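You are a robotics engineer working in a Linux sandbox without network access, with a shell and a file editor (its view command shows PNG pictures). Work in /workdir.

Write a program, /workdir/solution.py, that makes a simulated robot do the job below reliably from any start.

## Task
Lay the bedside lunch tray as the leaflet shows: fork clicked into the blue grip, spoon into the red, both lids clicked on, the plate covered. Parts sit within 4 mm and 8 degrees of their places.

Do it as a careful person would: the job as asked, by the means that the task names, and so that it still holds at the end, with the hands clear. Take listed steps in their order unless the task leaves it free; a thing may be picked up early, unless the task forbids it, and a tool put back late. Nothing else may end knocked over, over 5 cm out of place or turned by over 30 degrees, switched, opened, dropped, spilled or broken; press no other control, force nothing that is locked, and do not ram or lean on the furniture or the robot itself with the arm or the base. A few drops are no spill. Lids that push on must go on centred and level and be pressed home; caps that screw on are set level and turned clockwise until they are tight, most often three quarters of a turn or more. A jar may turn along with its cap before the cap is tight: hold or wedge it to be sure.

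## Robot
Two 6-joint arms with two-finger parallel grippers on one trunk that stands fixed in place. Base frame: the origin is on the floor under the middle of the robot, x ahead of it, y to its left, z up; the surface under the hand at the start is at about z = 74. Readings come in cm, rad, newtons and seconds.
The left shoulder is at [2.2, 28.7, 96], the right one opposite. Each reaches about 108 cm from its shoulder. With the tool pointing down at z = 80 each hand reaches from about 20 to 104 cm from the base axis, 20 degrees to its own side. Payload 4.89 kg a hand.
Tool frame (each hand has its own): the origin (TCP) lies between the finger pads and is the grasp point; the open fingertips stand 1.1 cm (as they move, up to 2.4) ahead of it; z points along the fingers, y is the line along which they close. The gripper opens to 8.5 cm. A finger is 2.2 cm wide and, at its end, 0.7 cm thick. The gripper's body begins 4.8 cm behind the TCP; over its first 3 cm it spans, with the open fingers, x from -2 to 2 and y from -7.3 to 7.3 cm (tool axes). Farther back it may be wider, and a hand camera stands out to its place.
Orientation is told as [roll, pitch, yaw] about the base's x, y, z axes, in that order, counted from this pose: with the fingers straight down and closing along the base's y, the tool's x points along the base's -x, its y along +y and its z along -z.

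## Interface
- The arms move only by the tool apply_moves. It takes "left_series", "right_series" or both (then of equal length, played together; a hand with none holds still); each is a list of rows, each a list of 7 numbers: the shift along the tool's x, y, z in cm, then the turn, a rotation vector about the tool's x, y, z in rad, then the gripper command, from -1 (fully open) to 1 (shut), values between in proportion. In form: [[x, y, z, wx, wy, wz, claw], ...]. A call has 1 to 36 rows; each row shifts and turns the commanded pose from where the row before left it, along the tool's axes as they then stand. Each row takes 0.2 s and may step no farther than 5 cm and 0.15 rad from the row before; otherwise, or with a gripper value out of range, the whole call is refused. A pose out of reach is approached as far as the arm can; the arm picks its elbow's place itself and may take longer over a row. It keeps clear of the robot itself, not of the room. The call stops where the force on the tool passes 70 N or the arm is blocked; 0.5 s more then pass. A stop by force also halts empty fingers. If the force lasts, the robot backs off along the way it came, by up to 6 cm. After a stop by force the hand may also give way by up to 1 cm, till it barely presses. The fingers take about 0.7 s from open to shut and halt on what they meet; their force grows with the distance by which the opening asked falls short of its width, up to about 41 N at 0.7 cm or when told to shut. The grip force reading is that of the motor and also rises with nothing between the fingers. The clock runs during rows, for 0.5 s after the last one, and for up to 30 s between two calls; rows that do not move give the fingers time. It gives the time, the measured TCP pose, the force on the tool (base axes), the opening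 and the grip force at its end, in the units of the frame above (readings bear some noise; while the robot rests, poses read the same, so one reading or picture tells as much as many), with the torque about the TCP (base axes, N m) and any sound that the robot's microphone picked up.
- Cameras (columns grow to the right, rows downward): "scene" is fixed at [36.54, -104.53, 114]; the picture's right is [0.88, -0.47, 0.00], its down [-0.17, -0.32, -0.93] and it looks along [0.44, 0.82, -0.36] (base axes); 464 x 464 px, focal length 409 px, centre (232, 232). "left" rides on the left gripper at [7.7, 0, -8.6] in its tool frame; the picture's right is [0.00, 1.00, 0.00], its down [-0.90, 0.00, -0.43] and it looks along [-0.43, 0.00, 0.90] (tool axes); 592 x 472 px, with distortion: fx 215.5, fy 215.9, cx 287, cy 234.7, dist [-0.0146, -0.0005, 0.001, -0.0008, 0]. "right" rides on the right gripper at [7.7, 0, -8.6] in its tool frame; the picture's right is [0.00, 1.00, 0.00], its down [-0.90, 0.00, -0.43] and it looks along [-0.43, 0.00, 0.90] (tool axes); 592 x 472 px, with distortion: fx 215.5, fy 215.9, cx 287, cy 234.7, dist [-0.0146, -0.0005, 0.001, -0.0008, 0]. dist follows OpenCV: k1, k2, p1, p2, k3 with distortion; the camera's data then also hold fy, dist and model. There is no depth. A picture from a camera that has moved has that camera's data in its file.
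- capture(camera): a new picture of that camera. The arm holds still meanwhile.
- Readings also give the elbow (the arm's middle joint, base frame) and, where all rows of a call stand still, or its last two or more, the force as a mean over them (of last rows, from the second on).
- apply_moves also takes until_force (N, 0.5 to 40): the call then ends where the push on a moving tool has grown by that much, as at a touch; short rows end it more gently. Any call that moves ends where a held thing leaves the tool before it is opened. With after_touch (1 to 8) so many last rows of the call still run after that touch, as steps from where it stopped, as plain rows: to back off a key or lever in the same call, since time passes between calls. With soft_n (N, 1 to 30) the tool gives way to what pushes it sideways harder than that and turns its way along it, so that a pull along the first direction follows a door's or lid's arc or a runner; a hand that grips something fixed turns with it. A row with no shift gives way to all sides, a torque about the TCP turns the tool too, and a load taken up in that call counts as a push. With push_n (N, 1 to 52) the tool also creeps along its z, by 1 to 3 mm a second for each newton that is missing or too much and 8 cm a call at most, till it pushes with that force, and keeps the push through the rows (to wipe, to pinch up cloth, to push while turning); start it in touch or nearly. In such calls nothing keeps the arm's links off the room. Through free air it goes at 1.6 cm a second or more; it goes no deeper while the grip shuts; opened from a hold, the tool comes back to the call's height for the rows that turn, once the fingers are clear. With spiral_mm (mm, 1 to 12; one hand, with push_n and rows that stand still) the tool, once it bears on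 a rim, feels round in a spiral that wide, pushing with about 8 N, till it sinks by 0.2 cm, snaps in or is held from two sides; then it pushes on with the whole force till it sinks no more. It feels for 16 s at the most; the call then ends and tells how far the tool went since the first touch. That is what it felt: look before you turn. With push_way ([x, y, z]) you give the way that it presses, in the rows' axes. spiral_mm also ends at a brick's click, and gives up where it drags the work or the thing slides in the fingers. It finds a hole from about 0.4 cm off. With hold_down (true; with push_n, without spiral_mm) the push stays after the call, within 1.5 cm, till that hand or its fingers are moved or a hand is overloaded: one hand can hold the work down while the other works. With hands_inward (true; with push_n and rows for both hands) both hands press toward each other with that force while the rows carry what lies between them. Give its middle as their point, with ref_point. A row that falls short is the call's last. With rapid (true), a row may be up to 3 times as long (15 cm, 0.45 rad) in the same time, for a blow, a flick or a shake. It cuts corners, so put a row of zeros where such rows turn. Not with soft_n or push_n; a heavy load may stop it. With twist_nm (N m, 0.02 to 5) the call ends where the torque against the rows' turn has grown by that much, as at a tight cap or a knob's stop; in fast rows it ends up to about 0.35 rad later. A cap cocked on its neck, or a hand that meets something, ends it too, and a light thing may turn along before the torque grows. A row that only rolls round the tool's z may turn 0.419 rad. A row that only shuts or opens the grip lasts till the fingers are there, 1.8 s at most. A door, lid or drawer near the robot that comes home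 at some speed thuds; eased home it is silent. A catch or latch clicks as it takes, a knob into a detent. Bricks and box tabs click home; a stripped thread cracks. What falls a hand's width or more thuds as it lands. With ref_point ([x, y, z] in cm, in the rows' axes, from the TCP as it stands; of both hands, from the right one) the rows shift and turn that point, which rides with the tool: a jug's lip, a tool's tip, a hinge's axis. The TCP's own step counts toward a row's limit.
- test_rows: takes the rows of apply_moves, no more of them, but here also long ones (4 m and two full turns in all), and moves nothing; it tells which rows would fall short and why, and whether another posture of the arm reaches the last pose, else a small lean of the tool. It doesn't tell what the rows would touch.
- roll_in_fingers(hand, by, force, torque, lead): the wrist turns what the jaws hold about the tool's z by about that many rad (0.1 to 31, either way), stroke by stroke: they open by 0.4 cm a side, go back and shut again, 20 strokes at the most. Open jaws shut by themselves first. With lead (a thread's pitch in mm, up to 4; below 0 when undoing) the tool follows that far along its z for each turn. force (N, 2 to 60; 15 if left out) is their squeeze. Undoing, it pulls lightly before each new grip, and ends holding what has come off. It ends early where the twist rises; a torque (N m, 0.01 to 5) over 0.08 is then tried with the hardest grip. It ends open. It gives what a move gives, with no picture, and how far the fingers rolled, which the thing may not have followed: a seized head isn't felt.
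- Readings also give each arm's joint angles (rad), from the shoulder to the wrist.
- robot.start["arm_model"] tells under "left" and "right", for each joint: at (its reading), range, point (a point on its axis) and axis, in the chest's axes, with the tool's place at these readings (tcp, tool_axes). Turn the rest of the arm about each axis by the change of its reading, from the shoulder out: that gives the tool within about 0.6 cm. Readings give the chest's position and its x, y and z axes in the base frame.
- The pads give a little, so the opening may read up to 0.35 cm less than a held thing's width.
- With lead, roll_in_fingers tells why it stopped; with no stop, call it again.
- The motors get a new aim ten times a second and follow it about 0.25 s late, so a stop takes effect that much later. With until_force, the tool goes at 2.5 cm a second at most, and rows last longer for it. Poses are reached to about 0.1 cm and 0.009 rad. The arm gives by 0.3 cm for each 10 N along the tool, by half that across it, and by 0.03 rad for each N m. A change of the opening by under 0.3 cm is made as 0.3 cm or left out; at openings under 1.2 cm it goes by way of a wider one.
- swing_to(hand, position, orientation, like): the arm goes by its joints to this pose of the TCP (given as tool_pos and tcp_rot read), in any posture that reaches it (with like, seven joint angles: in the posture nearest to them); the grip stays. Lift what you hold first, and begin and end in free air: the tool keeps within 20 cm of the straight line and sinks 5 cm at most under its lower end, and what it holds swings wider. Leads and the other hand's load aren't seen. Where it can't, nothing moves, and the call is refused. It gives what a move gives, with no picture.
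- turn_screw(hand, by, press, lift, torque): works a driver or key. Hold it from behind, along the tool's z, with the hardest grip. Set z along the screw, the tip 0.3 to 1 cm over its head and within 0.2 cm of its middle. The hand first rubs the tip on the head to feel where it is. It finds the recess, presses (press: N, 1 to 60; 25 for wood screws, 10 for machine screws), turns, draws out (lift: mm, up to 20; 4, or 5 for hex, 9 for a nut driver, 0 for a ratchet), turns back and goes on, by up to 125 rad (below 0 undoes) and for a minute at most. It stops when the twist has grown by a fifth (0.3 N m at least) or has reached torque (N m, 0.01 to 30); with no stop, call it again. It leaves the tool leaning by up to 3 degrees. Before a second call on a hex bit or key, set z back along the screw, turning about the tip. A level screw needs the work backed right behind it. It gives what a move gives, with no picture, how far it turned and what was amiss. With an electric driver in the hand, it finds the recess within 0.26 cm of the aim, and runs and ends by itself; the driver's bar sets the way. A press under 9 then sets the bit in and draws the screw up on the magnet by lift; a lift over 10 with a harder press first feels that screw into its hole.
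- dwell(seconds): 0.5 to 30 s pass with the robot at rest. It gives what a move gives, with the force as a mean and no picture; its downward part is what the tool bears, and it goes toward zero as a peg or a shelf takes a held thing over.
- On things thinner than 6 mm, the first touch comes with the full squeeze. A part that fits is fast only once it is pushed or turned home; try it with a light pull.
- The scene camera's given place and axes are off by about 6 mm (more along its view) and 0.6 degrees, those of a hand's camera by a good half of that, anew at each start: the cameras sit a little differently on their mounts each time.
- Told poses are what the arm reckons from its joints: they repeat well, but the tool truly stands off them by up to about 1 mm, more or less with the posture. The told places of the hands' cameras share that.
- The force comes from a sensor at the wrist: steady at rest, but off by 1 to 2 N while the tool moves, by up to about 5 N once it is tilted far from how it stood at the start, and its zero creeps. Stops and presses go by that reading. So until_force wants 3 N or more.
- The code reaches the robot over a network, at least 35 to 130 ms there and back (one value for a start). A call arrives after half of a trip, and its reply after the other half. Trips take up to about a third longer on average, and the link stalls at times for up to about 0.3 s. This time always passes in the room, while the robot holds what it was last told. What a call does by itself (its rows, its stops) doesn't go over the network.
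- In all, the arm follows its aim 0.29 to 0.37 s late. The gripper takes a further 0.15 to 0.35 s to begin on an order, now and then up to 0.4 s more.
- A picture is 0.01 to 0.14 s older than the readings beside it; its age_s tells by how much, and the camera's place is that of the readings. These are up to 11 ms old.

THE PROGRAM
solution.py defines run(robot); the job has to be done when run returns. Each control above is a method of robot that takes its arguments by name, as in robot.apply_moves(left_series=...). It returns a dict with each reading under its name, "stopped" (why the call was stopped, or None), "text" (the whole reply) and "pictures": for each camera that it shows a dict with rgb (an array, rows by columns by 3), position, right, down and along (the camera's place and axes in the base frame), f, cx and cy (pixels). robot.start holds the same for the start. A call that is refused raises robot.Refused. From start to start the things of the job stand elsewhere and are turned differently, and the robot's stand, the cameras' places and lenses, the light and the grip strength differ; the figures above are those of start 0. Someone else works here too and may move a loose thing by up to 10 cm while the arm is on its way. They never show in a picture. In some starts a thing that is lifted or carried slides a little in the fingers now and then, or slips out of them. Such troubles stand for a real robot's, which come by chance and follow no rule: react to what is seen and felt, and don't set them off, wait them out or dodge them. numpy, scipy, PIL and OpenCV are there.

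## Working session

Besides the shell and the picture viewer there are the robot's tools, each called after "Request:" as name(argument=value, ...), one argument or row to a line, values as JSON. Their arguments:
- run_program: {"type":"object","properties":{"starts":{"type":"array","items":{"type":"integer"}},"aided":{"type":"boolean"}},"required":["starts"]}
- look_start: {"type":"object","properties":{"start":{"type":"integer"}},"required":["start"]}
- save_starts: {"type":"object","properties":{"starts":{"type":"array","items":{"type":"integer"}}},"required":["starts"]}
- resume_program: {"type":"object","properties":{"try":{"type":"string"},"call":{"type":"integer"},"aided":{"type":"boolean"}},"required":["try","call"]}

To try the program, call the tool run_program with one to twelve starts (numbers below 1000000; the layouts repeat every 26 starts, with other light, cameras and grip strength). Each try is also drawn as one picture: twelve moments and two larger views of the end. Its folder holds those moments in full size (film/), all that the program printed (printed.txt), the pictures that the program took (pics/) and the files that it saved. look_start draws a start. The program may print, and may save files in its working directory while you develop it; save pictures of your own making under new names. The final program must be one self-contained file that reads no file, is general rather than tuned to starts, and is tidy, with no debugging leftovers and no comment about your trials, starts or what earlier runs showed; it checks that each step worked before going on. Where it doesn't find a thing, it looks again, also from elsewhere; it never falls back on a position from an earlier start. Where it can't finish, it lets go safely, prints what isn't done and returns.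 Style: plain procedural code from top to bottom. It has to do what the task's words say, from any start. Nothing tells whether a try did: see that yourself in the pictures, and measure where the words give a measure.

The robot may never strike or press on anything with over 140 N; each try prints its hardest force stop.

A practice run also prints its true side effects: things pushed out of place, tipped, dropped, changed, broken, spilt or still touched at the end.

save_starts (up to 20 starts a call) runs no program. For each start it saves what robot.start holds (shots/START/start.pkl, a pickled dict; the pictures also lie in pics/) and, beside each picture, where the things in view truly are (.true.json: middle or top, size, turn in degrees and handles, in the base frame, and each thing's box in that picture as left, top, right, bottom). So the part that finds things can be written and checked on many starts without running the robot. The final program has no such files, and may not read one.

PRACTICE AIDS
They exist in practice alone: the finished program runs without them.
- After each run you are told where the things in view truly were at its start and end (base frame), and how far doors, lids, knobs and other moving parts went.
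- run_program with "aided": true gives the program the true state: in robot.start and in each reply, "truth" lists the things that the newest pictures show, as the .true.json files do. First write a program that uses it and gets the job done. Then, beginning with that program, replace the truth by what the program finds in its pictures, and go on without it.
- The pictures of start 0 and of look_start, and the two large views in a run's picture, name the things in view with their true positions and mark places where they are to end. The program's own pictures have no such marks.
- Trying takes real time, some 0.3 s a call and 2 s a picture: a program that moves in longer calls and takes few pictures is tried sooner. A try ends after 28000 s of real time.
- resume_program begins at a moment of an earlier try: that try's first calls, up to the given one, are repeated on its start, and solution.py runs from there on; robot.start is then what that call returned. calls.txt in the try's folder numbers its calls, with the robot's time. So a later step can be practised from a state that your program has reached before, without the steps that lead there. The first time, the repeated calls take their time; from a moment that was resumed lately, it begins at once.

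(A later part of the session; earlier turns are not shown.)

```bash
cd /workdir; cat src/a_model.py src/b_plan.py
```

```text
"""Lay the bedside lunch tray in the order of its leaflet.

Lengths are in cm and poses are 4 x 4 matrices in the base frame. A part's own
frame has z up and its origin under its middle; the tray's x points to the
diner's right and its y away from the diner. A step that goes wrong raises
RuntimeError, and is then tried again from what the cameras show.
"""
import cv2
import numpy as np
from scipy.ndimage import gaussian_filter1d, maximum_filter1d
from scipy.spatial.transform import Rotation

TABLE = 74.0
SIDE = {"left": 1, "right": -1}
OTHER = {"left": "right", "right": "left"}
inv = np.linalg.inv
norm = np.linalg.norm

STATE = {}  # the robot, its newest reading, the jaw commands and camera mounts
WORLD = {}  # name -> pose of every thing that has been found
HELD = {}  # hand -> (name, pose of that part in the tool frame)
LAID = []  # the parts that lie in their places on the tray


# ------------------------------------------------------------------- poses

def pose(x=0.0, y=0.0, z=0.0, yaw=0.0, pitch=0.0, roll=0.0):
    """Make a pose from a position and angles in degrees."""
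    result = np.eye(4)
    result[:3, :3] = Rotation.from_euler("xyz", [roll, pitch, yaw], degrees=True).as_matrix()
    result[:3, 3] = x, y, z
    return result


def twist(vector):
    """Make a pose from a shift and a rotation vector, or many poses from many."""
    vector = np.array(vector, float)
    result = np.tile(np.eye(4), vector.shape[:-1] + (1, 1))
    result[..., :3, :3] = Rotation.from_rotvec(vector[..., 3:]).as_matrix()
    result[..., :3, 3] = vector[..., :3]
    return result


def untwist(frame):
    return np.r_[frame[:3, 3], Rotation.from_matrix(frame[:3, :3]).as_rotvec()]


def place(frames, points):
    """Carry points from one frame, or from each of many, into the base frame."""
    return points @ np.swapaxes(frames[..., :3, :3], -1, -2) + frames[..., None, :3, 3]


def heading(frame):
    return np.degrees(np.arctan2(frame[1, 0], frame[0, 0]))


def distance(first, second):
    return norm(first[:3, 3] - second[:3, 3])


def apart(first, second):
    """How far two poses of a small thing differ, in cm, their turn included."""
    return distance(first, second) + 3 * norm(untwist(inv(first) @ second)[3:])


def angle(first, second):
    """Degrees between two unit vectors."""
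    return np.degrees(np.arccos(np.clip(first @ second, -1, 1)))


DOWN = pose(pitch=180)


# ------------------------------------------------------------------ shapes

def ring(radius, z, x=0.0, y=0.0):
    turn = np.linspace(0, 2 * np.pi, 49)
    return np.c_[x + radius * np.cos(turn), y + radius * np.sin(turn), np.full(49, z)]


def turned(*profile, x=0.0, y=0.0):
    """Points on a round solid, given as (radius, height) pairs."""
    return np.concatenate([ring(radius, z, x, y) for radius, z in profile])


def hoop(radius, z, x=0.0, y=0.0):
    """A thin round wall as convex pieces."""
    return [np.r_[ring(radius - 0.1, z, x, y)[k:k + 4], ring(radius + 0.1, z, x, y)[k:k + 4]] for k in range(0, 48, 3)]


def block(xs, ys, zs, end=None):
    """Points that fill a box; it tapers if another rectangle ends it."""
    def spread(span):
        return np.linspace(*span, int(abs(span[1] - span[0])) + 2)
    a, b, c = (grid.ravel() for grid in np.meshgrid(spread(xs), spread(ys), spread(zs)))
    if end is not None:
        share = (c - zs[0]) / (zs[1] - zs[0])
        a = a + share * (end[0][0] + (a - xs[0]) * np.diff(end[0]) / np.diff(xs) - a)
        b = b + share * (end[1][0] + (b - ys[0]) * np.diff(end[1]) / np.diff(ys) - b)
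    return np.c_[a, b, c]


FLOOR = 0.7
RINGS = {"plate": (-10.5, -4.0, 6.33), "bowl": (14.6, -8.0, 3.34), "holder": (12.5, 7.8, 3.24),
         "pot": (1.2, 9.8, 2.58), "cup": (-6.2, 9.8, 1.98)}
CRADLES = {"blue grip": 1.8, "red grip": 6.6}
LEAN = pose(roll=-30)
GRIP = [turned((1.3, 0), (1.4, 0.15), (1.4, 9.8), (1.27, 10))]
MOUNDS = (3.2, 1.16), (-2.6, 2.19), (-0.59, -3.35)
HANDLE = block((-0.52, 0.52), (-6.6, 1.6), (0, 0.25))

# Every thing is a list of convex pieces. Cutlery has its origin where it is held.
SOLIDS = {
    "tray": [block((-20, 20), (-14, 14), (0, FLOOR)), block((-18, -11), (9.3, 10.7), (0, 1.9))]
    + [block((-20, 20), (14 * s, 13.6 * s), (0, 1.75)) for s in (1, -1)]
    + [block((20 * s, 19.6 * s), (-14, 14), (0, 1.75)) for s in (1, -1)]
    + [block((x - 1, x + 1), (-13.5, -13.05), (0, 2.85)) for x in CRADLES.values()]
    + [block((x + 1.45 * s, x + 1.8 * s), (y - 0.3, y + 0.3), (0, 2.9))
       for x in CRADLES.values() for s in (1, -1) for y in (-4, -12)]
    + [piece for x, y, radius in RINGS.values() for piece in hoop(radius, 1.25, x, y)],
    "leaflet": [place(LEAN, block((-21, 21), (0, 0.5), (z, z + 2))) for z in range(0, 30, 2)],
    "rest": [block((-4.2, 4.2), (-5.35, 4.3), (0, 0.6)), block((-4.2, 4.2), (-5.2, -4.3), (0, 1.4))],
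    "stand": [block((-3.8, 3.8), (-2, 2), (0, 0.8)), block((-3.4, 3.4), (-0.7, 0.7), (0.8, 2))],
    "blue grip": GRIP,
    "red grip": GRIP,
    "fork": [HANDLE, np.r_[block((-0.52, 0.52), (1.5, 1.6), (0, 0.25)),
                           block((-1.27, 1.27), (2.9, 4.0), (0, 0.25))],
             block((-1.22, 1.22), (4.0, 7.2), (0.2, 0.5))],
    "spoon": [HANDLE, turned((1.65, 0.3), (0.8, -0.2)) * [1, 1.58, 1] + [0, 4.0, 0]],
    "pot": [turned((2.2, 0), (2.51, 4.42))],
    "cup": [turned((1.62, 0), (1.96, 3.02))],
    "card": [block((-2.95, 2.95), (-0.17, 0.17), (0, 5))],
    "plate": [turned((6.0, 0), (8.24, 0.9), (8.25, 3.17))]
    + [turned((2.4, 0.7), (2.33, 1.3), (1.85, 2.1), (0.9, 2.75), x=x, y=y) for x, y in MOUNDS],
    "cover": [turned((8.83, 0), (8.76, 0.9), (8.08, 2.0), (1.2, 3.0)), turned((1.2, 3.0), (1.42, 5.4))],
    "bowl": [turned((2.92, 0), (4.17, 2.0), (4.17, 4.7))],
    "bowl lid": [turned((4.5, 0), (4.5, 0.72), (4.28, 1.1)), turned((1.08, 1.1), (1.24, 2.95))],
    "holder": [turned((2.8, 0), (2.88, 0.3), (2.86, 5.0))]
    + [block((3.0 * s, 6.1 * s), (-0.4, 0.4), (1.5, 4.8)) for s in (1, -1)],
    "beaker": [turned((2.36, 0), (2.44, 0.3), (2.42, 9.2))],
    "spout lid": [turned((2.75, 0), (2.79, 0.95), (2.6, 1.32)),
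                  turned((1.0, 1.3), (0.52, 3.35), y=-2.0) * [1, 0.76, 1]],
}

# What is in the way of a hand that reaches into the plate.
HOLLOW = {"plate": [ring(8.0, 0.9)] + hoop(7.9, 3.17) + hoop(8.15, 3.17)
          + [ring(radius, z, x, y) for radius, z in ((2.4, 1.8), (1.9, 2.4), (1.3, 2.75)) for x, y in MOUNDS]}

# How each part is taken; the jaws close along y after a turn by one of the spins.
# width: between the pads; squeeze: opening asked; gap: opening on the way in;
# out, height: where the pads meet the part; depth: how far the tips reach past that;
# floor: lowest height for a fingertip; lean: most tilt of the tool against the part;
# period: turn that leaves the part looking the same.
ALL_ROUND = range(0, 360, 10)
GRASP_KEYS = "width", "squeeze", "gap", "out", "height", "depth", "floor", "lean", "period", "spins"
GRASPS = {name: dict(zip(GRASP_KEYS, row)) for name, row in {
    "blue grip": (2.8, 0.0, 3.9, 0.0, 5.2, 0.8, 0.0, 110, 10, ALL_ROUND),
    "red grip": (2.8, 0.0, 3.9, 0.0, 5.2, 0.8, 0.0, 110, 10, ALL_ROUND),
    "fork": (1.0, 0.0, 3.0, 0.0, 0.1, 0.55, -0.6, 10, 360, (90,)),
    "spoon": (1.0, 0.0, 3.0, 0.0, 0.1, 0.55, -0.6, 10, 360, (90,)),
    "pot": (5.05, 4.7, 7.0, 0.0, 4.0, 2.0, 1.6, 100, 10, ALL_ROUND),
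    "cup": (3.85, 3.5, 5.8, 0.0, 2.7, 1.5, 1.0, 100, 10, ALL_ROUND),
    "card": (6.0, 5.65, 7.6, 0.0, 3.5, 1.3, 1.7, 140, 180, (90, 270)),
    "plate": (0.5, 0.0, 2.4, 8.1, 2.6, 1.4, 1.2, 20, 360, ALL_ROUND),
    "cover": (2.9, 0.0, 5.2, 0.0, 5.1, 1.6, 3.4, 40, 10, ALL_ROUND),
    "bowl": (0.45, 0.0, 2.4, 4.0, 4.3, 1.3, 3.0, 40, 10, ALL_ROUND),
    "bowl lid": (2.5, 0.0, 4.8, 0.0, 2.7, 1.3, 1.35, 50, 10, ALL_ROUND),
    "holder": (5.8, 0.0, 7.6, 0.0, 3.6, 1.4, 1.6, 50, 180, (0, 180)),
    "beaker": (4.9, 0.0, 6.8, 0.0, 7.6, 1.5, 5.4, 100, 10, ALL_ROUND),
    "spout lid": (5.6, 0.0, 7.4, 0.0, 1.0, 0.75, 0.25, 20, 360, ALL_ROUND),
}.items()}
# Long parts can also be taken this far from the usual point.
ALONG = {"blue grip": [(0, 0, -3), (0, 0, 3)], "red grip": [(0, 0, -3), (0, 0, 3)],
         "fork": [(0, -2.5, 0), (0, -5, 0)], "spoon": [(0, -2.5, 0), (0, -5, 0)], "beaker": [(0, 0, -2)],
         "card": [(0, 0, -1.5), (0, 0, 0.7)]}

# The leaflet's steps in order: part -> (what it goes on, its pose there, how deep it sinks in).
STEPS = {
    "blue grip": ("tray", pose(CRADLES["blue grip"], -12.75, 2.6, roll=-90), 1.5),
    "red grip": ("tray", pose(CRADLES["red grip"], -12.75, 2.6, roll=-90), 1.5),
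    "fork": ("blue grip", pose(0, 0.12, 11.6, roll=90), 5.0),
    "spoon": ("red grip", pose(0, 0.12, 11.6, roll=90), 5.0),
    "pot": ("tray", pose(*RINGS["pot"][:2], FLOOR), 0.5),
    "cup": ("tray", pose(*RINGS["cup"][:2], FLOOR), 0.5),
    "card": ("tray", pose(-14.5, 10.0, FLOOR), 1.2),
    "plate": ("tray", pose(*RINGS["plate"][:2], FLOOR), 0.5),
    "cover": ("plate", pose(z=2.4), 0.8),
    "bowl": ("tray", pose(*RINGS["bowl"][:2], FLOOR), 0.5),
    "bowl lid": ("bowl", pose(z=4.2), 0.5),
    "holder": ("tray", pose(*RINGS["holder"][:2], FLOOR), 0.5),
    "beaker": ("holder", pose(z=0.4), 4.6),
    "spout lid": ("beaker", pose(z=8.4), 0.8),
}
CUTLERY = ("fork", "spoon")
FLAT = CUTLERY + ("card",)
TOPPLING = ("blue grip", "red grip", "card", "beaker", "cup", "pot", "holder")
SLIM = TOPPLING + ("spout lid",)  # held between the jaws, which hide nothing of them
# Lids that click on: the height of the face that is pressed, and how far the click lowers them.
LIDS = {"bowl lid": (1.1, 0.2), "spout lid": (1.3, 0.2)}


def middle(name, frame=np.eye(4)):
    """The middle of a thing's main piece."""
    return place(frame, (SOLIDS[name][0].min(0) + SOLIDS[name][0].max(0))[None] / 2)[0]


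def tip_ahead(width):
    """How far the fingertips stand ahead of the TCP at this opening."""
    return np.sqrt(5.7 ** 2 - (width / 2 - 0.6) ** 2) - 3.3


def hand_pieces(width):
    """The gripper in its tool frame: two fingers, two linkages, body, cable block, camera."""
    half, tip = width / 2, tip_ahead(width)
    finger = np.r_[block((-1.1, 1.1), (half, half + 0.7), (tip, tip - 4.15)),
                   block((-0.7, 0.7), (half + 0.7, half + 1.15), (tip - 1.2, tip - 4.15))]
    linkage = block((-1.4, 1.4), (half + 0.2, half + 3.0), (tip - 4.15, -8.5), ((-2, 2), (1.0, 7.2)))
    body = np.r_[block((-2, 2), (-2.4, 2.4), (-4.8, -8.5)), turned((3.9, -8.8), (3.9, -13))[::3]]
    return [finger, finger * [1, -1, 1], linkage, linkage * [1, -1, 1], body,
            block((-5.6, -3), (-2.2, 2.2), (-7.5, -12.6)), block((6.3, 8.4), (-2.2, 2.2), (-7.8, -11.6), ((4.0, 10.2), (-2.2, 2.2)))]


# ---------------------------------------------------------------- planning

CELL, CORNER, CELLS = 0.2, np.array([20.0, -90.0]), np.array([620, 900])
MARGINS = np.array([0.0, 0.05, 0.2, 0.6, 1.0, 1.6, 2.4])
BALL = np.array([p for p in np.ndindex(3, 3, 3) if p != (1, 1, 1)]) - 1.0
BALL /= norm(BALL, axis=1, keepdims=True)


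def tool(hand):
    """The measured pose of a hand's TCP."""
    reading = STATE["reading"]
    return pose(*reading[hand + "_tool_pos"], *np.degrees(reading[hand + "_tcp_rot"])[::-1]) @ DOWN


def opening(hand):
    return STATE["reading"][hand + "_grip_width"]


def arm(hand, tools):
    """Solve the arm for many tool poses: points along its links, spare reach and wrist roll."""
    side, base = SIDE[hand], STATE["shoulder"][hand]
    ahead = tools[:, :3, 2]
    wrist = tools[:, :3, 3] - 24.22 * ahead
    x, y = (wrist - base)[:, :2].T
    azimuth = np.arctan2(y, x) + side * np.arcsin(np.minimum(13.4 / np.hypot(x, y), 1))
    out = np.c_[np.cos(azimuth), np.sin(azimuth), 0 * azimuth]
    across = np.cross([0, 0, 1], out)
    axis = np.cross(ahead, across)
    bend = norm(axis, axis=1)
    axis /= bend[:, None] + 1e-9
    knuckle = wrist - 10 * axis
    far, high = ((knuckle - base) * out).sum(1), knuckle[:, 2] - base[2]
    span = np.hypot(far, high)
    rise = np.arctan2(high, far) + np.arccos(np.clip((42.5 ** 2 + span ** 2 - 39.2 ** 2) / (85 * span), -1, 1))
    elbow = base + 42.5 * (np.cos(rise)[:, None] * out + np.sin(rise)[:, None] * [0, 0, 1])
    links = [wrist + k * ahead for k in (-3, 4, 9)] + [knuckle + k * axis for k in (-3, 5)]
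    links += [knuckle + side * k * across for k in (6, 13)]
    links += [knuckle + side * 12.7 * across + k * (elbow - knuckle - side * 12.7 * across)
              for k in (0.15, 0.3, 0.45, 0.6, 0.8, 1.0)]
    roll = np.degrees(np.arctan2((axis * tools[:, :3, 1]).sum(1), -(axis * tools[:, :3, 0]).sum(1)))
    spare = np.min([81.7 - span, 12 * (bend - 0.35), 0.5 * (far - 21), 0.15 * (172 - np.abs(roll))], 0)
    return np.stack(links, 1), spare, roll


def arm_pieces(hand, frame):
    """A whole arm as convex pieces, with room for the robot's own collision check."""
    links = arm(hand, frame[None])[0][0]
    pieces = [place(frame, piece) for piece in hand_pieces(opening(hand))]
    return ([(piece[:, None] + 1.5 * BALL).reshape(-1, 3) for piece in pieces]
            + [centre + 8.0 * BALL for centre in links])


def solids(skip):
    return [place(frame, piece) for name, frame in WORLD.items() if name not in skip
            for piece in HOLLOW.get(name, SOLIDS[name])]


def terrain(pieces):
    """Height maps of the table with these pieces on it, widened by each of the margins."""
    heights = np.full(CELLS, TABLE, np.float32)
    for piece in sorted(pieces, key=lambda points: points[:, 2].max()):
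        cells = np.round((piece[:, 1::-1] - CORNER[::-1]) / CELL).astype(np.int32)
        cv2.fillConvexPoly(heights, cv2.convexHull(cells), float(piece[:, 2].max()))
    sizes = 2 * np.round(MARGINS[1:] / CELL).astype(int) + 1
    return np.stack([cv2.dilate(heights, cv2.getStructuringElement(cv2.MORPH_ELLIPSE, (size, size)))
                     for size in sizes])


def relief(hand, skip=(), extra=()):
    """Height maps of all that stands in this hand's way."""
    return terrain(solids(skip) + arm_pieces(OTHER[hand], tool(OTHER[hand])) + list(extra))


def headroom(maps, points):
    """Least height of each set of points over each of the maps."""
    cells = np.clip(np.round((points[..., :2] - CORNER) / CELL).astype(int), 0, CELLS - 1)
    return (points[..., 2] - maps[:, cells[..., 0], cells[..., 1]]).min(-1)


def arm_points(links):
    return (links[:, :, None] + 5.0 * BALL[BALL[:, 2] <= 0]).reshape(len(links), -1, 3)


def strain(hand, tools, width, maps):
    """Cost of standing at each tool pose; infinite if out of reach or touching anything."""
    links, spare, _ = arm(hand, tools)
    cost = np.full(len(tools), np.inf)
    ok = (spare > 0.6) & (tools[:, 2, 2] < -0.4)
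    if ok.any():
        pieces = hand_pieces(width)
        fingers, body, limb = (
            MARGINS[(headroom(maps, points) > least).sum(0)] for points, least in (
                (place(tools[ok], np.concatenate(pieces[:2])), 0.05),
                (place(tools[ok], np.concatenate(pieces[2:])), 0.35), (arm_points(links[ok]), 1.5)))
        cost[ok] = np.where((fingers > 0) & (body > 0.5) & (limb > 1.5),
                            0.8 / (fingers + 0.1) + 1.5 / (body + 0.05) + 1.5 / spare[ok], np.inf)
    return cost


def backed_off(tools, share=1.0):
    """The pose from which the hand looks at its target and starts its approach."""
    return pose(z=4.0 * share) @ tools @ pose(z=-3.5 * share)


def approach_strain(hand, tools, width, maps):
    cost = strain(hand, tools, width, maps)
    for share in (0.4, 1.0):
        ok = np.isfinite(cost)
        cost[ok] += 0.2 * strain(hand, backed_off(tools[ok], share), width, maps)
    return cost


def blend(start, end, shares, winding, delay):
    """Poses between two poses. They turn about the vertical all the way, but tip only after the delay."""
    x, y, z, w = Rotation.from_matrix(end[:3, :3] @ start[:3, :3].T).as_quat()
    turn = (np.degrees(2 * np.arctan2(z, w)) + 180) % 360 - 180 + 360 * winding
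    tip = Rotation.from_matrix((pose(yaw=-turn) @ end)[:3, :3] @ start[:3, :3].T).as_rotvec()
    tips = Rotation.from_rotvec(np.outer(np.maximum(shares - delay, 0) / (1 - delay), tip))
    turns = Rotation.from_rotvec(np.outer(shares, [0, 0, np.radians(turn)]))
    frames = np.tile(np.eye(4), (len(shares), 1, 1))
    frames[:, :3, :3] = (turns * tips).as_matrix() @ start[:3, :3]
    frames[:, :3, 3] = start[:3, 3] + np.outer(shares, end[:3, 3] - start[:3, 3])
    return frames


def courses(hand, start, end, delay):
    """Straight and bowed ways between two poses, the straight one first; heights are left for later."""
    shares = np.linspace(0, 1, 51)
    across = np.cross((end - start)[:3, 3], [0, 0, 1]) + 1e-6
    home = (STATE["shoulder"][hand] - (start + end)[:3, 3] / 2) * [1, 1, 0]
    bows = [size * home / norm(home) for size in (0, 6, 14, 24)]
    bows += [size * across / norm(across) * [1, 1, 0] for size in (4, -4, 9, -9, 15, -15, 22, -22)]
    for winding in (0, 1, -1):
        straight = blend(start, end, shares, winding, delay)
        for shape in (shares, shares ** 2, 1 - (1 - shares) ** 2):
            for bow in bows:
                frames = straight.copy()
                frames[:, :3, 3] += np.outer(np.sin(np.pi * shape), bow)
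                yield frames


def route(hand, start, end, width, maps, load=(), delay=0.0):
    """Poses that lead from start to end clear of everything; None if there is no way.

    An empty hand goes high. A load is kept over the table, and goes round things rather than over them.
    """
    cloud = np.concatenate(hand_pieces(width) + list(load))
    ends = np.array([start, end])
    least_spare = min(0.2, arm(hand, ends)[1].min() - 0.1)
    best_path, best_cost = None, np.inf
    for frames in courses(hand, start, end, delay):
        links, _, roll = arm(hand, frames)
        if np.abs(np.diff(roll)).max() > 90:
            continue
        swing = np.arccos(np.clip((frames[1:, :3, :3] * frames[:-1, :3, :3]).sum((1, 2)) / 2 - 0.5, -1, 1))
        steps = np.r_[0, norm(np.diff(frames[:, :2, 3], axis=0), axis=1) + 5 * swing]
        gone = np.cumsum(steps)
        points = np.concatenate([place(frames, cloud), arm_points(links)], 1)
        needed = maximum_filter1d(frames[:, 2, 3] + 2.2 - headroom(maps[-2:-1], points)[0], 3)
        needed[[0, -1]] = np.maximum(needed[[0, -1]], ends[:, 2, 3])
        if not load:
            cruise = np.minimum(TABLE + 16, np.minimum(start[2, 3] + gone, end[2, 3] + gone[-1] - gone))
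            needed = np.max([needed, cruise, frames[:, 2, 3]], 0)
        frames[:, 2, 3] = (needed - 0.8 * np.abs(gone - gone[:, None])).max(1)
        path = np.concatenate([start[None], frames, end[None]])
        cost = gone[-1] + np.abs(np.diff(path[:, 2, 3])).sum()
        if load:
            fall = place(frames, np.concatenate(load))[..., 2].min(1) - TABLE
            inside = np.r_[ends[:, :2, 3], WORLD["tray"][:2, 3] + [(-8, -45), (25, 45)]]
            astray = norm(frames[:, :2, 3] - np.clip(frames[:, :2, 3], inside.min(0), inside.max(0)), axis=1)
            cost += steps @ ((fall / 3) ** 2 + 4 * astray)
        if cost < best_cost and arm(hand, frames)[1].min() > least_spare:
            best_path, best_cost = path, cost
            if not load and needed.max() < max(TABLE + 24, ends[:, 2, 3].max() + 1):
                break
    if best_path is None and delay:
        return route(hand, start, end, width, maps, load)
    return best_path


def grasp_poses(spec, lean, out, along):
    """Tool poses, in the part's frame, that put the pads on the part; one for each spin."""
    slant = np.radians(min(abs(lean), 80))
    depth = min(spec["depth"], (spec["height"] - spec["floor"] - 1.1 * np.sin(slant)) / np.cos(slant))
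    grasp = pose(0, out, spec["height"], pitch=lean) @ DOWN @ pose(z=depth - tip_ahead(spec["width"]))
    return [pose(*along, yaw=spin) @ grasp for spin in spec["spins"]]


def reach_in(hand, name, tools, pads, width, maps):
    """For each of many grasps: how much higher the fingers have to stay, and what it costs."""
    fingers = place(tools, np.concatenate(hand_pieces(width)[:2] + hand_pieces(GRASPS[name]["width"])[:2]))
    shy = np.maximum(0.08 - headroom(maps[:1], fingers)[0], 0)
    bite = pads[:, 2] - fingers[..., 2].min(1) - shy
    tools = twist(np.outer(shy, (0, 0, 1, 0, 0, 0))) @ tools
    cost = approach_strain(hand, tools, width, maps) + 4 * (1 + tools[:, 2, 2]) + 2 * shy + 30 * np.maximum(-bite, 0)
    return shy, np.where((shy == 0) | (bite > (-0.15 if name in FLAT else 0.2)), cost, np.inf)


def plan(name, start, goal):
    """Choose a hand and a grasp that suit both ends of a transfer; rather not one that was tried before.

    Gives (hand, grasp in the part's frame, how much deeper the fingers may feel their way,
    the goal turned to suit the grasp), or None.
    """
    spec = GRASPS[name]
    spins = np.array(spec["spins"])
    count, turns = len(spins), spins - spins[:, None]
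    options = [(lean, out, along) for lean in range(-spec["lean"], spec["lean"] + 1, 10)
               for out in {spec["out"], -spec["out"]} for along in [(0, 0, 0)] + ALONG.get(name, [])]
    grasps = np.array([grasp_poses(spec, *option) for option in options]).reshape(-1, 4, 4)
    offside = np.repeat([norm(along) for _, _, along in options], count)
    pads = np.repeat([np.add(along, (0, 0, spec["height"])) for _, _, along in options], count, 0)
    takes, puts = start @ grasps, goal @ grasps
    jaw_axes = [tools[:, :3, 1].reshape(-1, count, 3) for tools in (takes, puts)]
    swing = np.arccos(np.clip(jaw_axes[0] @ jaw_axes[1].transpose(0, 2, 1), -1, 1))
    stale = sum(4 / (1 + norm((takes - tried) * (2, 2, 2, 1), axis=(1, 2)) ** 2) for tried in STATE["tried"])
    choices = []
    for hand in SIDE:
        maps = relief(hand, skip=[name])
        shy_here, here = reach_in(hand, name, takes, place(start, pads), spec["gap"], maps)
        shy_there, there = reach_in(hand, name, puts, place(goal, pads), spec["width"] + 0.8, maps)
        here += stale + offside + 2 * np.maximum(takes[:, 2, 0], 0)
        there += 4 * np.abs(puts[:, 2, 1])
        costs = here.reshape(-1, count, 1) + there.reshape(-1, 1, count) + 0.15 * swing
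        costs = np.where(turns % spec["period"] == 0, costs, np.inf).reshape(-1, count)
        for k in np.argsort(costs.min(1))[:8]:
            spin = costs[k].argmin()
            end = goal @ pose(yaw=turns[k % count, spin])
            shy = shy_there[k - k % count + spin]
            if shy > shy_here[k] + 0.1:
                grasp, deeper = pose(*shy * end[2, :3]) @ grasps[k], 0.0
            else:
                grasp, deeper = pose(*shy_here[k] * start[2, :3]) @ grasps[k], min(shy_here[k], 0.3)
            choices.append((costs[k, spin], hand, grasp, deeper, end, maps))
    for cost, hand, grasp, deeper, end, maps in sorted(choices, key=lambda choice: choice[0]):
        load = [place(inv(grasp), piece) for piece in SOLIDS[name]]
        if cost < np.inf and route(hand, start @ grasp, end @ grasp, spec["width"], maps, load) is not None:
            return hand, grasp, deeper, end
    return None
```

```bash
cd /workdir; cat src/c_move.py; sed -n 1,330p src/e_task.py
```

```text
# ------------------------------------------------------------------ motion

def send(hand, rows, **options):
    """Play rows of (shift, turn) on one hand, keep the reading and see that nothing was lost."""
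    series = [[float(value) for value in row] + [STATE["claw"][hand]] for row in rows]
    try:
        reading = STATE["reading"] = STATE["robot"].apply_moves(**{hand + "_series": series}, **options)
    except STATE["robot"].Refused as refusal:
        raise RuntimeError("a move was refused: %s" % refusal)
    STATE["clicks"] += "snap" in str(reading.get("heard"))
    for holder, (name, in_tool) in list(HELD.items()):
        WORLD[name] = tool(holder) @ in_tool
        if opening(holder) < 0.4 * GRASPS[name]["width"] or reading[holder + "_grip_force"] < 2:
            del HELD[holder]
            raise RuntimeError("the %s fell from the fingers" % name)
    return reading["stopped"]


def follow(hand, path, step=3.5, **options):
    """Move through the poses of a path, in rows of at most step cm; give the reason of a stop."""
    legs = np.array([untwist(inv(a) @ b) for a, b in zip(path, path[1:])])
    marks = np.r_[0, np.cumsum(np.maximum(norm(legs[:, :3], axis=1) / step,
                                          norm(legs[:, 3:], axis=1) / 0.12) + 1e-6)]
    frames = []
    for mark in np.linspace(0, marks[-1], int(marks[-1]) + 2):
        leg = min(np.searchsorted(marks, mark, "right"), len(legs)) - 1
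        frames.append(path[leg] @ twist(legs[leg] * (mark - marks[leg]) / (marks[leg + 1] - marks[leg])))
    rows = [untwist(inv(a) @ b) for a, b in zip(frames, frames[1:])]
    if not options:
        rows.append(np.zeros(6))
    for first in range(0, len(rows), 36):
        stopped = send(hand, rows[first:first + 36], **options)
        if stopped:
            return stopped
    if not options and norm(STATE["reading"][hand + "_wrist_force"]) > 14:
        return "the hand presses on something"
    return None


def move(hand, end, step=2.0, **options):
    """Go straight to a pose. Leaving a thing that was only pressed may read as its loss; that is no stop."""
    stopped = follow(hand, [tool(hand), end], step, **options)
    if stopped and "left the tool" in stopped:
        stopped = follow(hand, [tool(hand), end], step, **options)
    return stopped


def settle(hand, end):
    """Move to a pose through free air and work off what the arm falls short of it."""
    for _ in range(3):
        error = untwist(inv(tool(hand)) @ end)
        if norm(error[:3]) < 0.06 and norm(error[3:]) < 0.008:
            return
        if move(hand, end):
            raise RuntimeError("the %s hand was stopped" % hand)
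    if distance(tool(hand), end) > 0.5:
        raise RuntimeError("the %s hand does not get to its place" % hand)


def travel(hand, end):
    """Go to a pose past whatever stands between. A grip, which could roll away, stays upright till near the end."""
    name, in_tool = HELD.get(hand, (None, None))
    load = [place(in_tool, piece) for piece in SOLIDS.get(name, ())]
    for _ in range(2):
        path = route(hand, tool(hand), end, opening(hand), relief(hand, skip=[name]), load, 0.65 * (name in CRADLES))
        if path is None:
            raise RuntimeError("no free way for the %s hand" % hand)
        stopped = follow(hand, path, 2.0 if name else 4.0)
        if not stopped and distance(tool(hand), end) < 3:
            return
        if "left the tool" not in str(stopped):
            break
    raise RuntimeError("the %s hand was stopped on its way" % hand)


def jaws(hand, width):
    """Ask for an opening and wait till the fingers stand."""
    claw = float(np.clip(1 - width / 4.25, -1, 1))
    if claw != STATE["claw"][hand]:
        STATE["claw"][hand] = claw
        send(hand, np.zeros((2, 6)))


def park(hand):
    """Take a hand to its own side, high and out of the other's way."""
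    end = pose(46, 50 * SIDE[hand], 103) @ DOWN
    if distance(tool(hand), end) > 2:
        travel(hand, end)


def begin(robot):
    for table in (STATE, WORLD, HELD, LAID):
        table.clear()
    start = robot.start
    STATE.update(robot=robot, reading=start, clicks=0, tried=[], claw={}, shoulder={}, mount={})
    for hand in SIDE:
        STATE["claw"][hand] = -1.0
        STATE["mount"][hand] = np.eye(4)
        STATE["shoulder"][hand] = np.add(start["chest position"], start["arm_model"][hand]["point"][0])


CAMERA = np.array([[0, -0.9027, -0.4303, 7.685], [1, 0, 0, 0], [0, -0.4303, 0.9027, -8.566], [0, 0, 0, 1]])


def viewpoint(target, away, yaw, lean):
    """Tool pose whose camera has the target in the free part of its picture, that far away."""
    sight = CAMERA[:3, 3] + away * np.array([-0.14, 0, 0.99])
    return pose(*target, yaw, lean) @ DOWN @ pose(*-sight)



# ----------------------------------------------------------------- looking

LOST, FOUND, SURE = 0.26, 0.33, 0.48  # grades of a fit
LOOSE = ("leaflet", "plate", "cover", "holder", "bowl", "bowl lid", "spout lid", "blue grip", "red grip",
         "pot", "card", "beaker", "cup", "rest", "spoon", "fork")
FOOT = {"card": 0.8, "fork": 1.4, "spoon": 1.4}
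OVERVIEW = ((68, 42, 0, 0), (88, 38, 0, -12), (86, 10, 0, -12), (68, 8, 0, 0))
SECOND_LOOK = ((58, 55, -30, -20), (76, 58, 0, -15), (78, 24, 0, -25), (56, 16, 0, -15))
ROUND_ABOUT = ((0, -25), (-75, -25), (75, -25), (0, 25), (-140, -20), (0, 0), (-35, -35), (35, -35), (0, -45))
WIDE = (0.8, 0.6, 0.4, 0.25, 0.15, 0.1, 0.05)

# Parts whose outline is the same end for end: where a dark mark shows, and the turn that swaps the ends.
BORE = turned((0.1, 10), (0.3, 10), (0.5, 10), (0.9, 10)), pose(z=10, roll=180)
MARKS = {"blue grip": BORE, "red grip": BORE,
         "card": (np.concatenate([np.linspace((-2.3, 0, z), (2.3, 0, z), 60) for z in (3.7, 3.9, 4.1)]), pose(z=5, pitch=180))}


def overview(stations=OVERVIEW):
    """Photograph the whole table from high above, each hand its own half."""
    views = []
    for hand, side in SIDE.items():
        park(OTHER[hand])
        for x, y, yaw, lean in stations:
            travel(hand, pose(x, y * side, 107, yaw * side, lean) @ DOWN)
            views.append(photograph(hand))
    park("right")
    return views


def look_at(hand, target, away, stations, count=4):
    """Photograph a point from the first few of the stations (yaw, lean) that the hand can take."""
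    views = []
    park(OTHER[hand])
    maps = relief(hand)
    for yaw, lean in stations:
        end = viewpoint(target, away, yaw * SIDE[hand], lean)
        if (len(views) < count and np.isfinite(strain(hand, end[None], opening(hand), maps)[0])
                and route(hand, tool(hand), end, opening(hand), maps) is not None):
            travel(hand, end)
            views.append(photograph(hand))
    return views


def look_round(target, away, stations=ROUND_ABOUT, count=4):
    """Photograph a point from several sides, with the nearer hand."""
    hand = "left" if target[1] > 0 else "right"
    park(OTHER[hand])
    jaws(hand, 8.5)
    return look_at(hand, target, away, stations, count)


def look_against(frame):
    """Photograph the origin of a frame from as near to its z axis as the hand gets."""
    target, side = frame[:3, 3], 1 if frame[1, 3] > 0 else -1
    stations = [(yaw, lean) for yaw in range(-180, 180, 30) for lean in (-45, -30, 30, 45)]
    stations.sort(key=lambda way: -(viewpoint(target, 18, way[0] * side, way[1]) @ CAMERA)[:3, 3] @ frame[:3, 2])
    return look_round(target, 18, stations, 2)


def note(name, frame):
    """Keep a thing's pose; what lies on the tray goes with the tray, and a standing card has its stand."""
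    if name == "tray":
        for part in LAID:
            WORLD[part] = frame @ inv(WORLD["tray"]) @ WORLD[part]
    elif name == "card" and frame[2, 2] > 0.99 and np.abs((inv(WORLD["tray"]) @ frame)[:2, 3] / (20, 14)).max() > 1:
        WORLD["stand"] = frame @ pose(z=-FOOT["card"])
    WORLD[name] = frame


def postures(name):
    """The ways in which a thing can come to rest at the origin."""
    ways = [pose(yaw=yaw) for yaw in TURNS.get(name, (0,))]
    if name in TOPPLING:
        flat = pose(z=SOLIDS[name][0][:, 1].max(), roll=90) @ pose(*-middle(name))
        ways += [pose(yaw=yaw) @ flat for yaw in range(0, 180 if name in MARKS else 360, 12)]
    return ways


def calibrate(views, tray):
    """Fit the tray and, with it, how the cameras sit on their mounts."""
    return fit("tray", views, tray, (2, 2, 0, 0, 0, 0.1), mount_spread=(0.5,) * 3 + (0.01,) * 3, windows=WIDE)


def find_tray(views):
    """Search the middle of the table for the tray; give a rough pose."""
    screens = [screen(view, "tray") for view in views]
    for rough in scan("tray", views, screens, [pose(72, 0, TABLE, yaw) for yaw in range(0, 360, 10)], 28, 1.3, 1):
        ways = [rough @ pose(yaw=yaw + flip) for yaw in range(-6, 7, 2) for flip in (0, 180)]
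        for closer in scan("tray", views, screens, ways, 2, 0.4, 1):
            return closer
    raise RuntimeError("the tray is not found")


def find_set_out(name, views):
    """Search the whole table for a thing that stands as it was set out; give its pose and the grade."""
    turns, z = TURNS.get(name, (0,)), TABLE + FOOT.get(name, 0)
    if name == "leaflet":
        return find(name, views, [pose(102, 0, z, yaw) for yaw in turns], 30, 1.0)
    if name in CUTLERY and "rest" in WORLD:
        return find(name, views, [WORLD["rest"] @ pose(z=FOOT[name], yaw=yaw) for yaw in range(-12, 13, 4)], 4, 0.3)
    return best(find(name, views, [pose(79, y, z, yaw) for yaw in turns], 37, 0.7) for y in (-35, 35))


def survey():
    """Find the tray and every loose thing, and calibrate both cameras on the tray."""
    views = []
    WORLD.clear()
    for stations in (OVERVIEW, SECOND_LOOK):
        views += overview(stations)
        tray, grade = calibrate(views, find_tray(views))
        if grade > FOUND:
            note("tray", tray)
            for name in [name for name in LOOSE if name not in WORLD]:
                frame, grade = find_set_out(name, views)
                if grade > FOUND:
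                    note(name, frame)
            if WORLD.keys() >= set(LOOSE):
                break
    if "tray" not in WORLD:
        raise RuntimeError("the tray is not found")
    close = [view for hand in ("right", "left") for view in
             look_at(hand, WORLD["tray"][:3, 3], 24, ((-60, -20), (0, -5), (110, -5), (-130, -10)))]
    for _ in range(2):
        note("tray", calibrate(views + close, WORLD["tray"])[0])
    for name in [name for name in LOOSE if name in WORLD]:
        frame = WORLD["tray"] @ inv(tray) @ WORLD[name]
        note(name, fit(name, views, frame, resting(name, frame), windows=WIDE)[0])


def right_way_round(name, views, frame):
    """Turn a pose end for end if the part's dark mark shows at the other end."""
    mark, swap = MARKS[name]
    votes = []
    for way in (frame, frame @ swap):
        points, shades = place(way, mark), []
        for view in views if name == "card" else look_against(way @ pose(z=10)):
            sight = (inv(way) @ camera_of(view))[:3, 3] - mark.mean(0)
            pixels = project(view, points)
            if ((abs(sight[1]) if name == "card" else sight[2]) > 0.4 * norm(sight)
                    and (lookup(screen(view, name), pixels) < points[:, 2]).all()):
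                dark, light = np.percentile(lookup(view["tone"][..., 0], pixels), (8, 85)) + 10
                shades.append(np.log(light / dark))
        votes.append(np.mean(shades or [0.3]))
    return frame if votes[0] >= votes[1] else frame @ swap


def loosely(name):
    """How far a rough pose may be off if nothing is known of how the thing lies."""
    return (0.4, 0.8, 0.4, 0.12, 0.05, 0.08) if name in CUTLERY else (0.6, 0.6, 0.6, 0.15, 0.15, 0.15)


def find_fallen(name, views, last):
    """Search round a part's last known pose, however it lies there; a near fit counts for more."""
    x, y = place(last, np.concatenate(SOLIDS[name])).mean(0)[:2]
    frames = [pose(x, y, TABLE + z) @ way for z in (0.1, 0.8, 1.6, 2.6, 4.0) for way in postures(name)]
    near = best([find(name, views, frames, 5, 0.45, loosely(name), 12), find(name, views, [last], 3, 0.5, loosely(name))])
    far = near if near[1] > 0.65 else find(name, views, frames, 13, 0.6, loosely(name), 20)
    return far if far[1] > 1.12 * near[1] else near


def search(name):
    """Find a part that is not where it was: near that place, however it lies, or else anywhere."""
    last = WORLD.pop(name, None)
    frame, grade = None, 0.0
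    if last is not None:
        x, y = middle(name, last)[:2]
        frame, grade = find_fallen(name, look_round((x, y, TABLE + 2), 28), last)
    if grade < SURE:
        views = overview()
        frame, grade = best([(frame, grade)] + [
            find(name, views, [pose(79, y, TABLE + z) @ way for way in postures(name)], 37, 0.7, loosely(name))
            for y in (-35, 35) for z in (0, FOOT.get(name, FLOOR))])
    if grade > LOST:
        WORLD[name] = frame
        views = look_round(middle(name, frame), 20)
        frame, grade = find(name, views, [frame @ pose(yaw=yaw) for yaw in twirls(name)], 1.5, 0.3, loosely(name))
    if grade < FOUND:
        WORLD.pop(name, None)
        raise RuntimeError("the %s is not found" % name)
    if name in MARKS and abs(frame[2, 2]) < 0.8:
        WORLD[name] = frame
        frame = right_way_round(name, views, frame)
    note(name, pose(*frame[:3, 3], heading(frame)) if frame[2, 2] > np.cos(np.radians(3)) else frame)


def twirls(name):
    """Turns about a part's own axis that leave its outline much the same."""
    return TURNS[name] if name in ("plate", "holder", "spout lid") else (0,)


def recheck(name, view):
    """Correct a resting part's pose from a close picture; give how far it was off, in cm."""
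    before = WORLD[name]
    frame, grade = fit(name, [view], before, resting(name, before))
    other, other_grade = find(name, [view], [before @ pose(yaw=yaw) for yaw in twirls(name)], 2.5, 0.3)
    if other_grade > 1.05 * grade:
        frame, grade = other, other_grade
    if grade < (LOST if apart(before, frame) < 0.4 else FOUND):
        raise RuntimeError("the %s is not where it was" % name)
    note(name, frame)
    return apart(before, frame)


def recheck_load(hand):
    """See how the held part sits in the fingers, and whether it has slid; give the picture."""
    view = photograph(hand)
    name = HELD[hand][0]
    pads, deep = tool(hand) @ pose(z=1.5), name not in CUTLERY
    frame, grade = fit(name, [view], WORLD[name], (0.15, 0.05, 0, 0.02 * deep, 0.05 * deep, 0.03), pivot=pads)
    slid = hunt(name, [view], [screen(view, name)], WORLD[name], (0.9, 0, 0.9 * deep, 0, 0.15 * deep, 0), pads)
    slid, slid_grade = best(fit(name, [view], start, (0.15, 0.05, 0.15 * deep, 0.02 * deep, 0.05 * deep, 0.03), pivot=pads)
                            for start in (frame, slid))
    if slid_grade > 1.05 * grade and apart(frame, slid) > 0.35:
        frame, grade = slid, slid_grade
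    if grade < 0.2:
        HELD[hand] = name, inv(tool(hand)) @ pose(z=-3.0) @ WORLD[name]
        raise RuntimeError("the %s has turned in the fingers" % name)
    if grade > FOUND:
        HELD[hand] = name, inv(tool(hand)) @ frame
        WORLD[name] = frame
    return view


def on_top(name):
    """The part that goes on this one, if it is there; else None."""
    return next((part for part, (base, local, _) in STEPS.items() if base == name != "tray"
                 and part in WORLD and distance(WORLD[part], WORLD[name] @ local) < 3), None)


def gone(name, view):
    """Tell whether a picture that should show a thing plainly does not."""
    points = place(WORLD[name], sample(LINES[name], spacing_for(name, 40))[0])
    plain = (lookup(screen(view, name), project(view, points)) < points[:, 2]).mean() > (0.35 if name == "tray" else 0.7)
    return (plain and distance(camera_of(view), WORLD[name]) < 48
            and fit(name, [view], WORLD[name], resting(name, WORLD[name]))[1] < LOST)


def watch(view, target):
    """Find again whatever has left its place, by this picture; tell whether anything had."""
    names = [name for name in WORLD.keys() - {target, "rest", "stand"} if not on_top(name) and gone(name, view)]
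    for name in names:
        if name == "leaflet":
            frame, grade = find_set_out(name, overview())
            WORLD[name] = frame if grade > FOUND else WORLD[name]
        elif name == "tray" or name in LAID:
            inspect()
        else:
            search(name)
    return bool(names)


def goal_of(name):
    """Where a part belongs: on what carries it, but turned as the tray is. The loose cover splits the difference."""
    base, local, _ = STEPS[name]
    if base == "tray":
        return WORLD[base] @ local
    error = inv(WORLD[base]) @ goal_of(base)
    return WORLD[base] @ pose(*error[:2, 3] / 2 * (name == "cover"), yaw=heading(error)) @ local


def misplaced(name):
    """How far a part is from sitting in its place; over 1 is more than the play of its seat explains."""
    error = inv(goal_of(name)) @ WORLD[name]
    shift = middle(name, WORLD[name]) - middle(name, goal_of(name))
    if name in CRADLES:
        shift -= np.clip(shift @ WORLD[name][:3, 2], -0.3, 0.6) * WORLD[name][:3, 2]
    period = GRASPS[name]["period"]
    turn = abs((heading(error) + period / 2) % period - period / 2) if period > 10 else 0
    return max(norm(shift[:2]) / 0.45, shift[2] / 0.25, -shift[2] / 0.6, turn / 6, angle(error[:3, 2], (0, 0, 1)) / 6)


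def inspect():
    """Measure the tray again, and strike from the list what no longer sits in its place and can be laid anew."""
    views = look_round(WORLD["tray"][:3, 3], 27)
    tray, grade = fit("tray", views, WORLD["tray"], (0.5, 0.5, 0, 0, 0, 0.03), windows=WIDE)
    if grade < SURE:
        note("tray", find_tray(overview()))
        views = look_round(WORLD["tray"][:3, 3], 27)
        tray, grade = fit("tray", views, WORLD["tray"], (1, 1, 0, 0, 0, 0.05), windows=WIDE)
    note("tray", tray)
    for name in [name for name in LAID if name not in ("plate", "bowl", "beaker") or not on_top(name)]:
        frame, grade = fit(name, views, WORLD[name], resting(name, WORLD[name]))
        tipped, tipped_grade = fit(name, views, WORLD[name], loosely(name))
        if tipped_grade > 1.15 * grade and not on_top(name):
            frame, grade = tipped, tipped_grade
        if grade > FOUND:
            WORLD[name] = frame
        fast = {name, on_top(name), on_top(on_top(name))} & set(LAID) & {*CUTLERY, *LIDS}
        if not fast and (misplaced(name) > 1 or grade < FOUND and not on_top(name)):
            LAID[:] = [part for part in LAID if part not in (name, on_top(name))]


# ---------------------------------------------------------------- handling

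NUDGES = np.array([(0, 0), (0, 0), (0.1, 0), (-0.1, 0), (0, 0.14), (0, -0.14), (0.2, 0), (-0.2, 0),
                   (0.1, 0.14), (-0.1, -0.14), (0.1, -0.14), (-0.1, 0.14), (0, 0.28), (0, -0.28),
                   (0.25, 0.25), (-0.25, -0.25), (0.25, -0.25), (-0.25, 0.25)])


def take(name, goal):
    """Grasp a part so that it can go to a goal; give the hand, and the goal turned to suit the grasp."""
    spec = GRASPS[name]
    watched = 0
    for _ in range(7):
        choice = plan(name, WORLD[name], goal())
        if choice is None:
            raise RuntimeError("no hand can take the %s to its place" % name)
        hand, grasp, deeper, end = choice
        park(OTHER[hand])
        if watched == 0:
            watched = 1
            views = look_at(hand, (WORLD[name] + end)[:3, 3] / 2, 36, ((0, 0), (0, -20), (-40, -30)), 1)
            if any(watch(view, name) for view in views):
                continue
        jaws(hand, spec["gap"])
        travel(hand, backed_off(WORLD[name] @ grasp))
        if recheck(name, photograph(hand)) > 0.8:
            continue
        settle(hand, backed_off(WORLD[name] @ grasp, 0.8))
        view = photograph(hand)
        if recheck(name, view) > 0.25:
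            continue
        if watched < 3 and watch(view, name):
            watched += 1
            continue
        aim = pose(z=-deeper) @ WORLD[name] @ grasp
        STATE["tried"].append(aim)
        if not move(hand, aim, 0.6, until_force=4):
```

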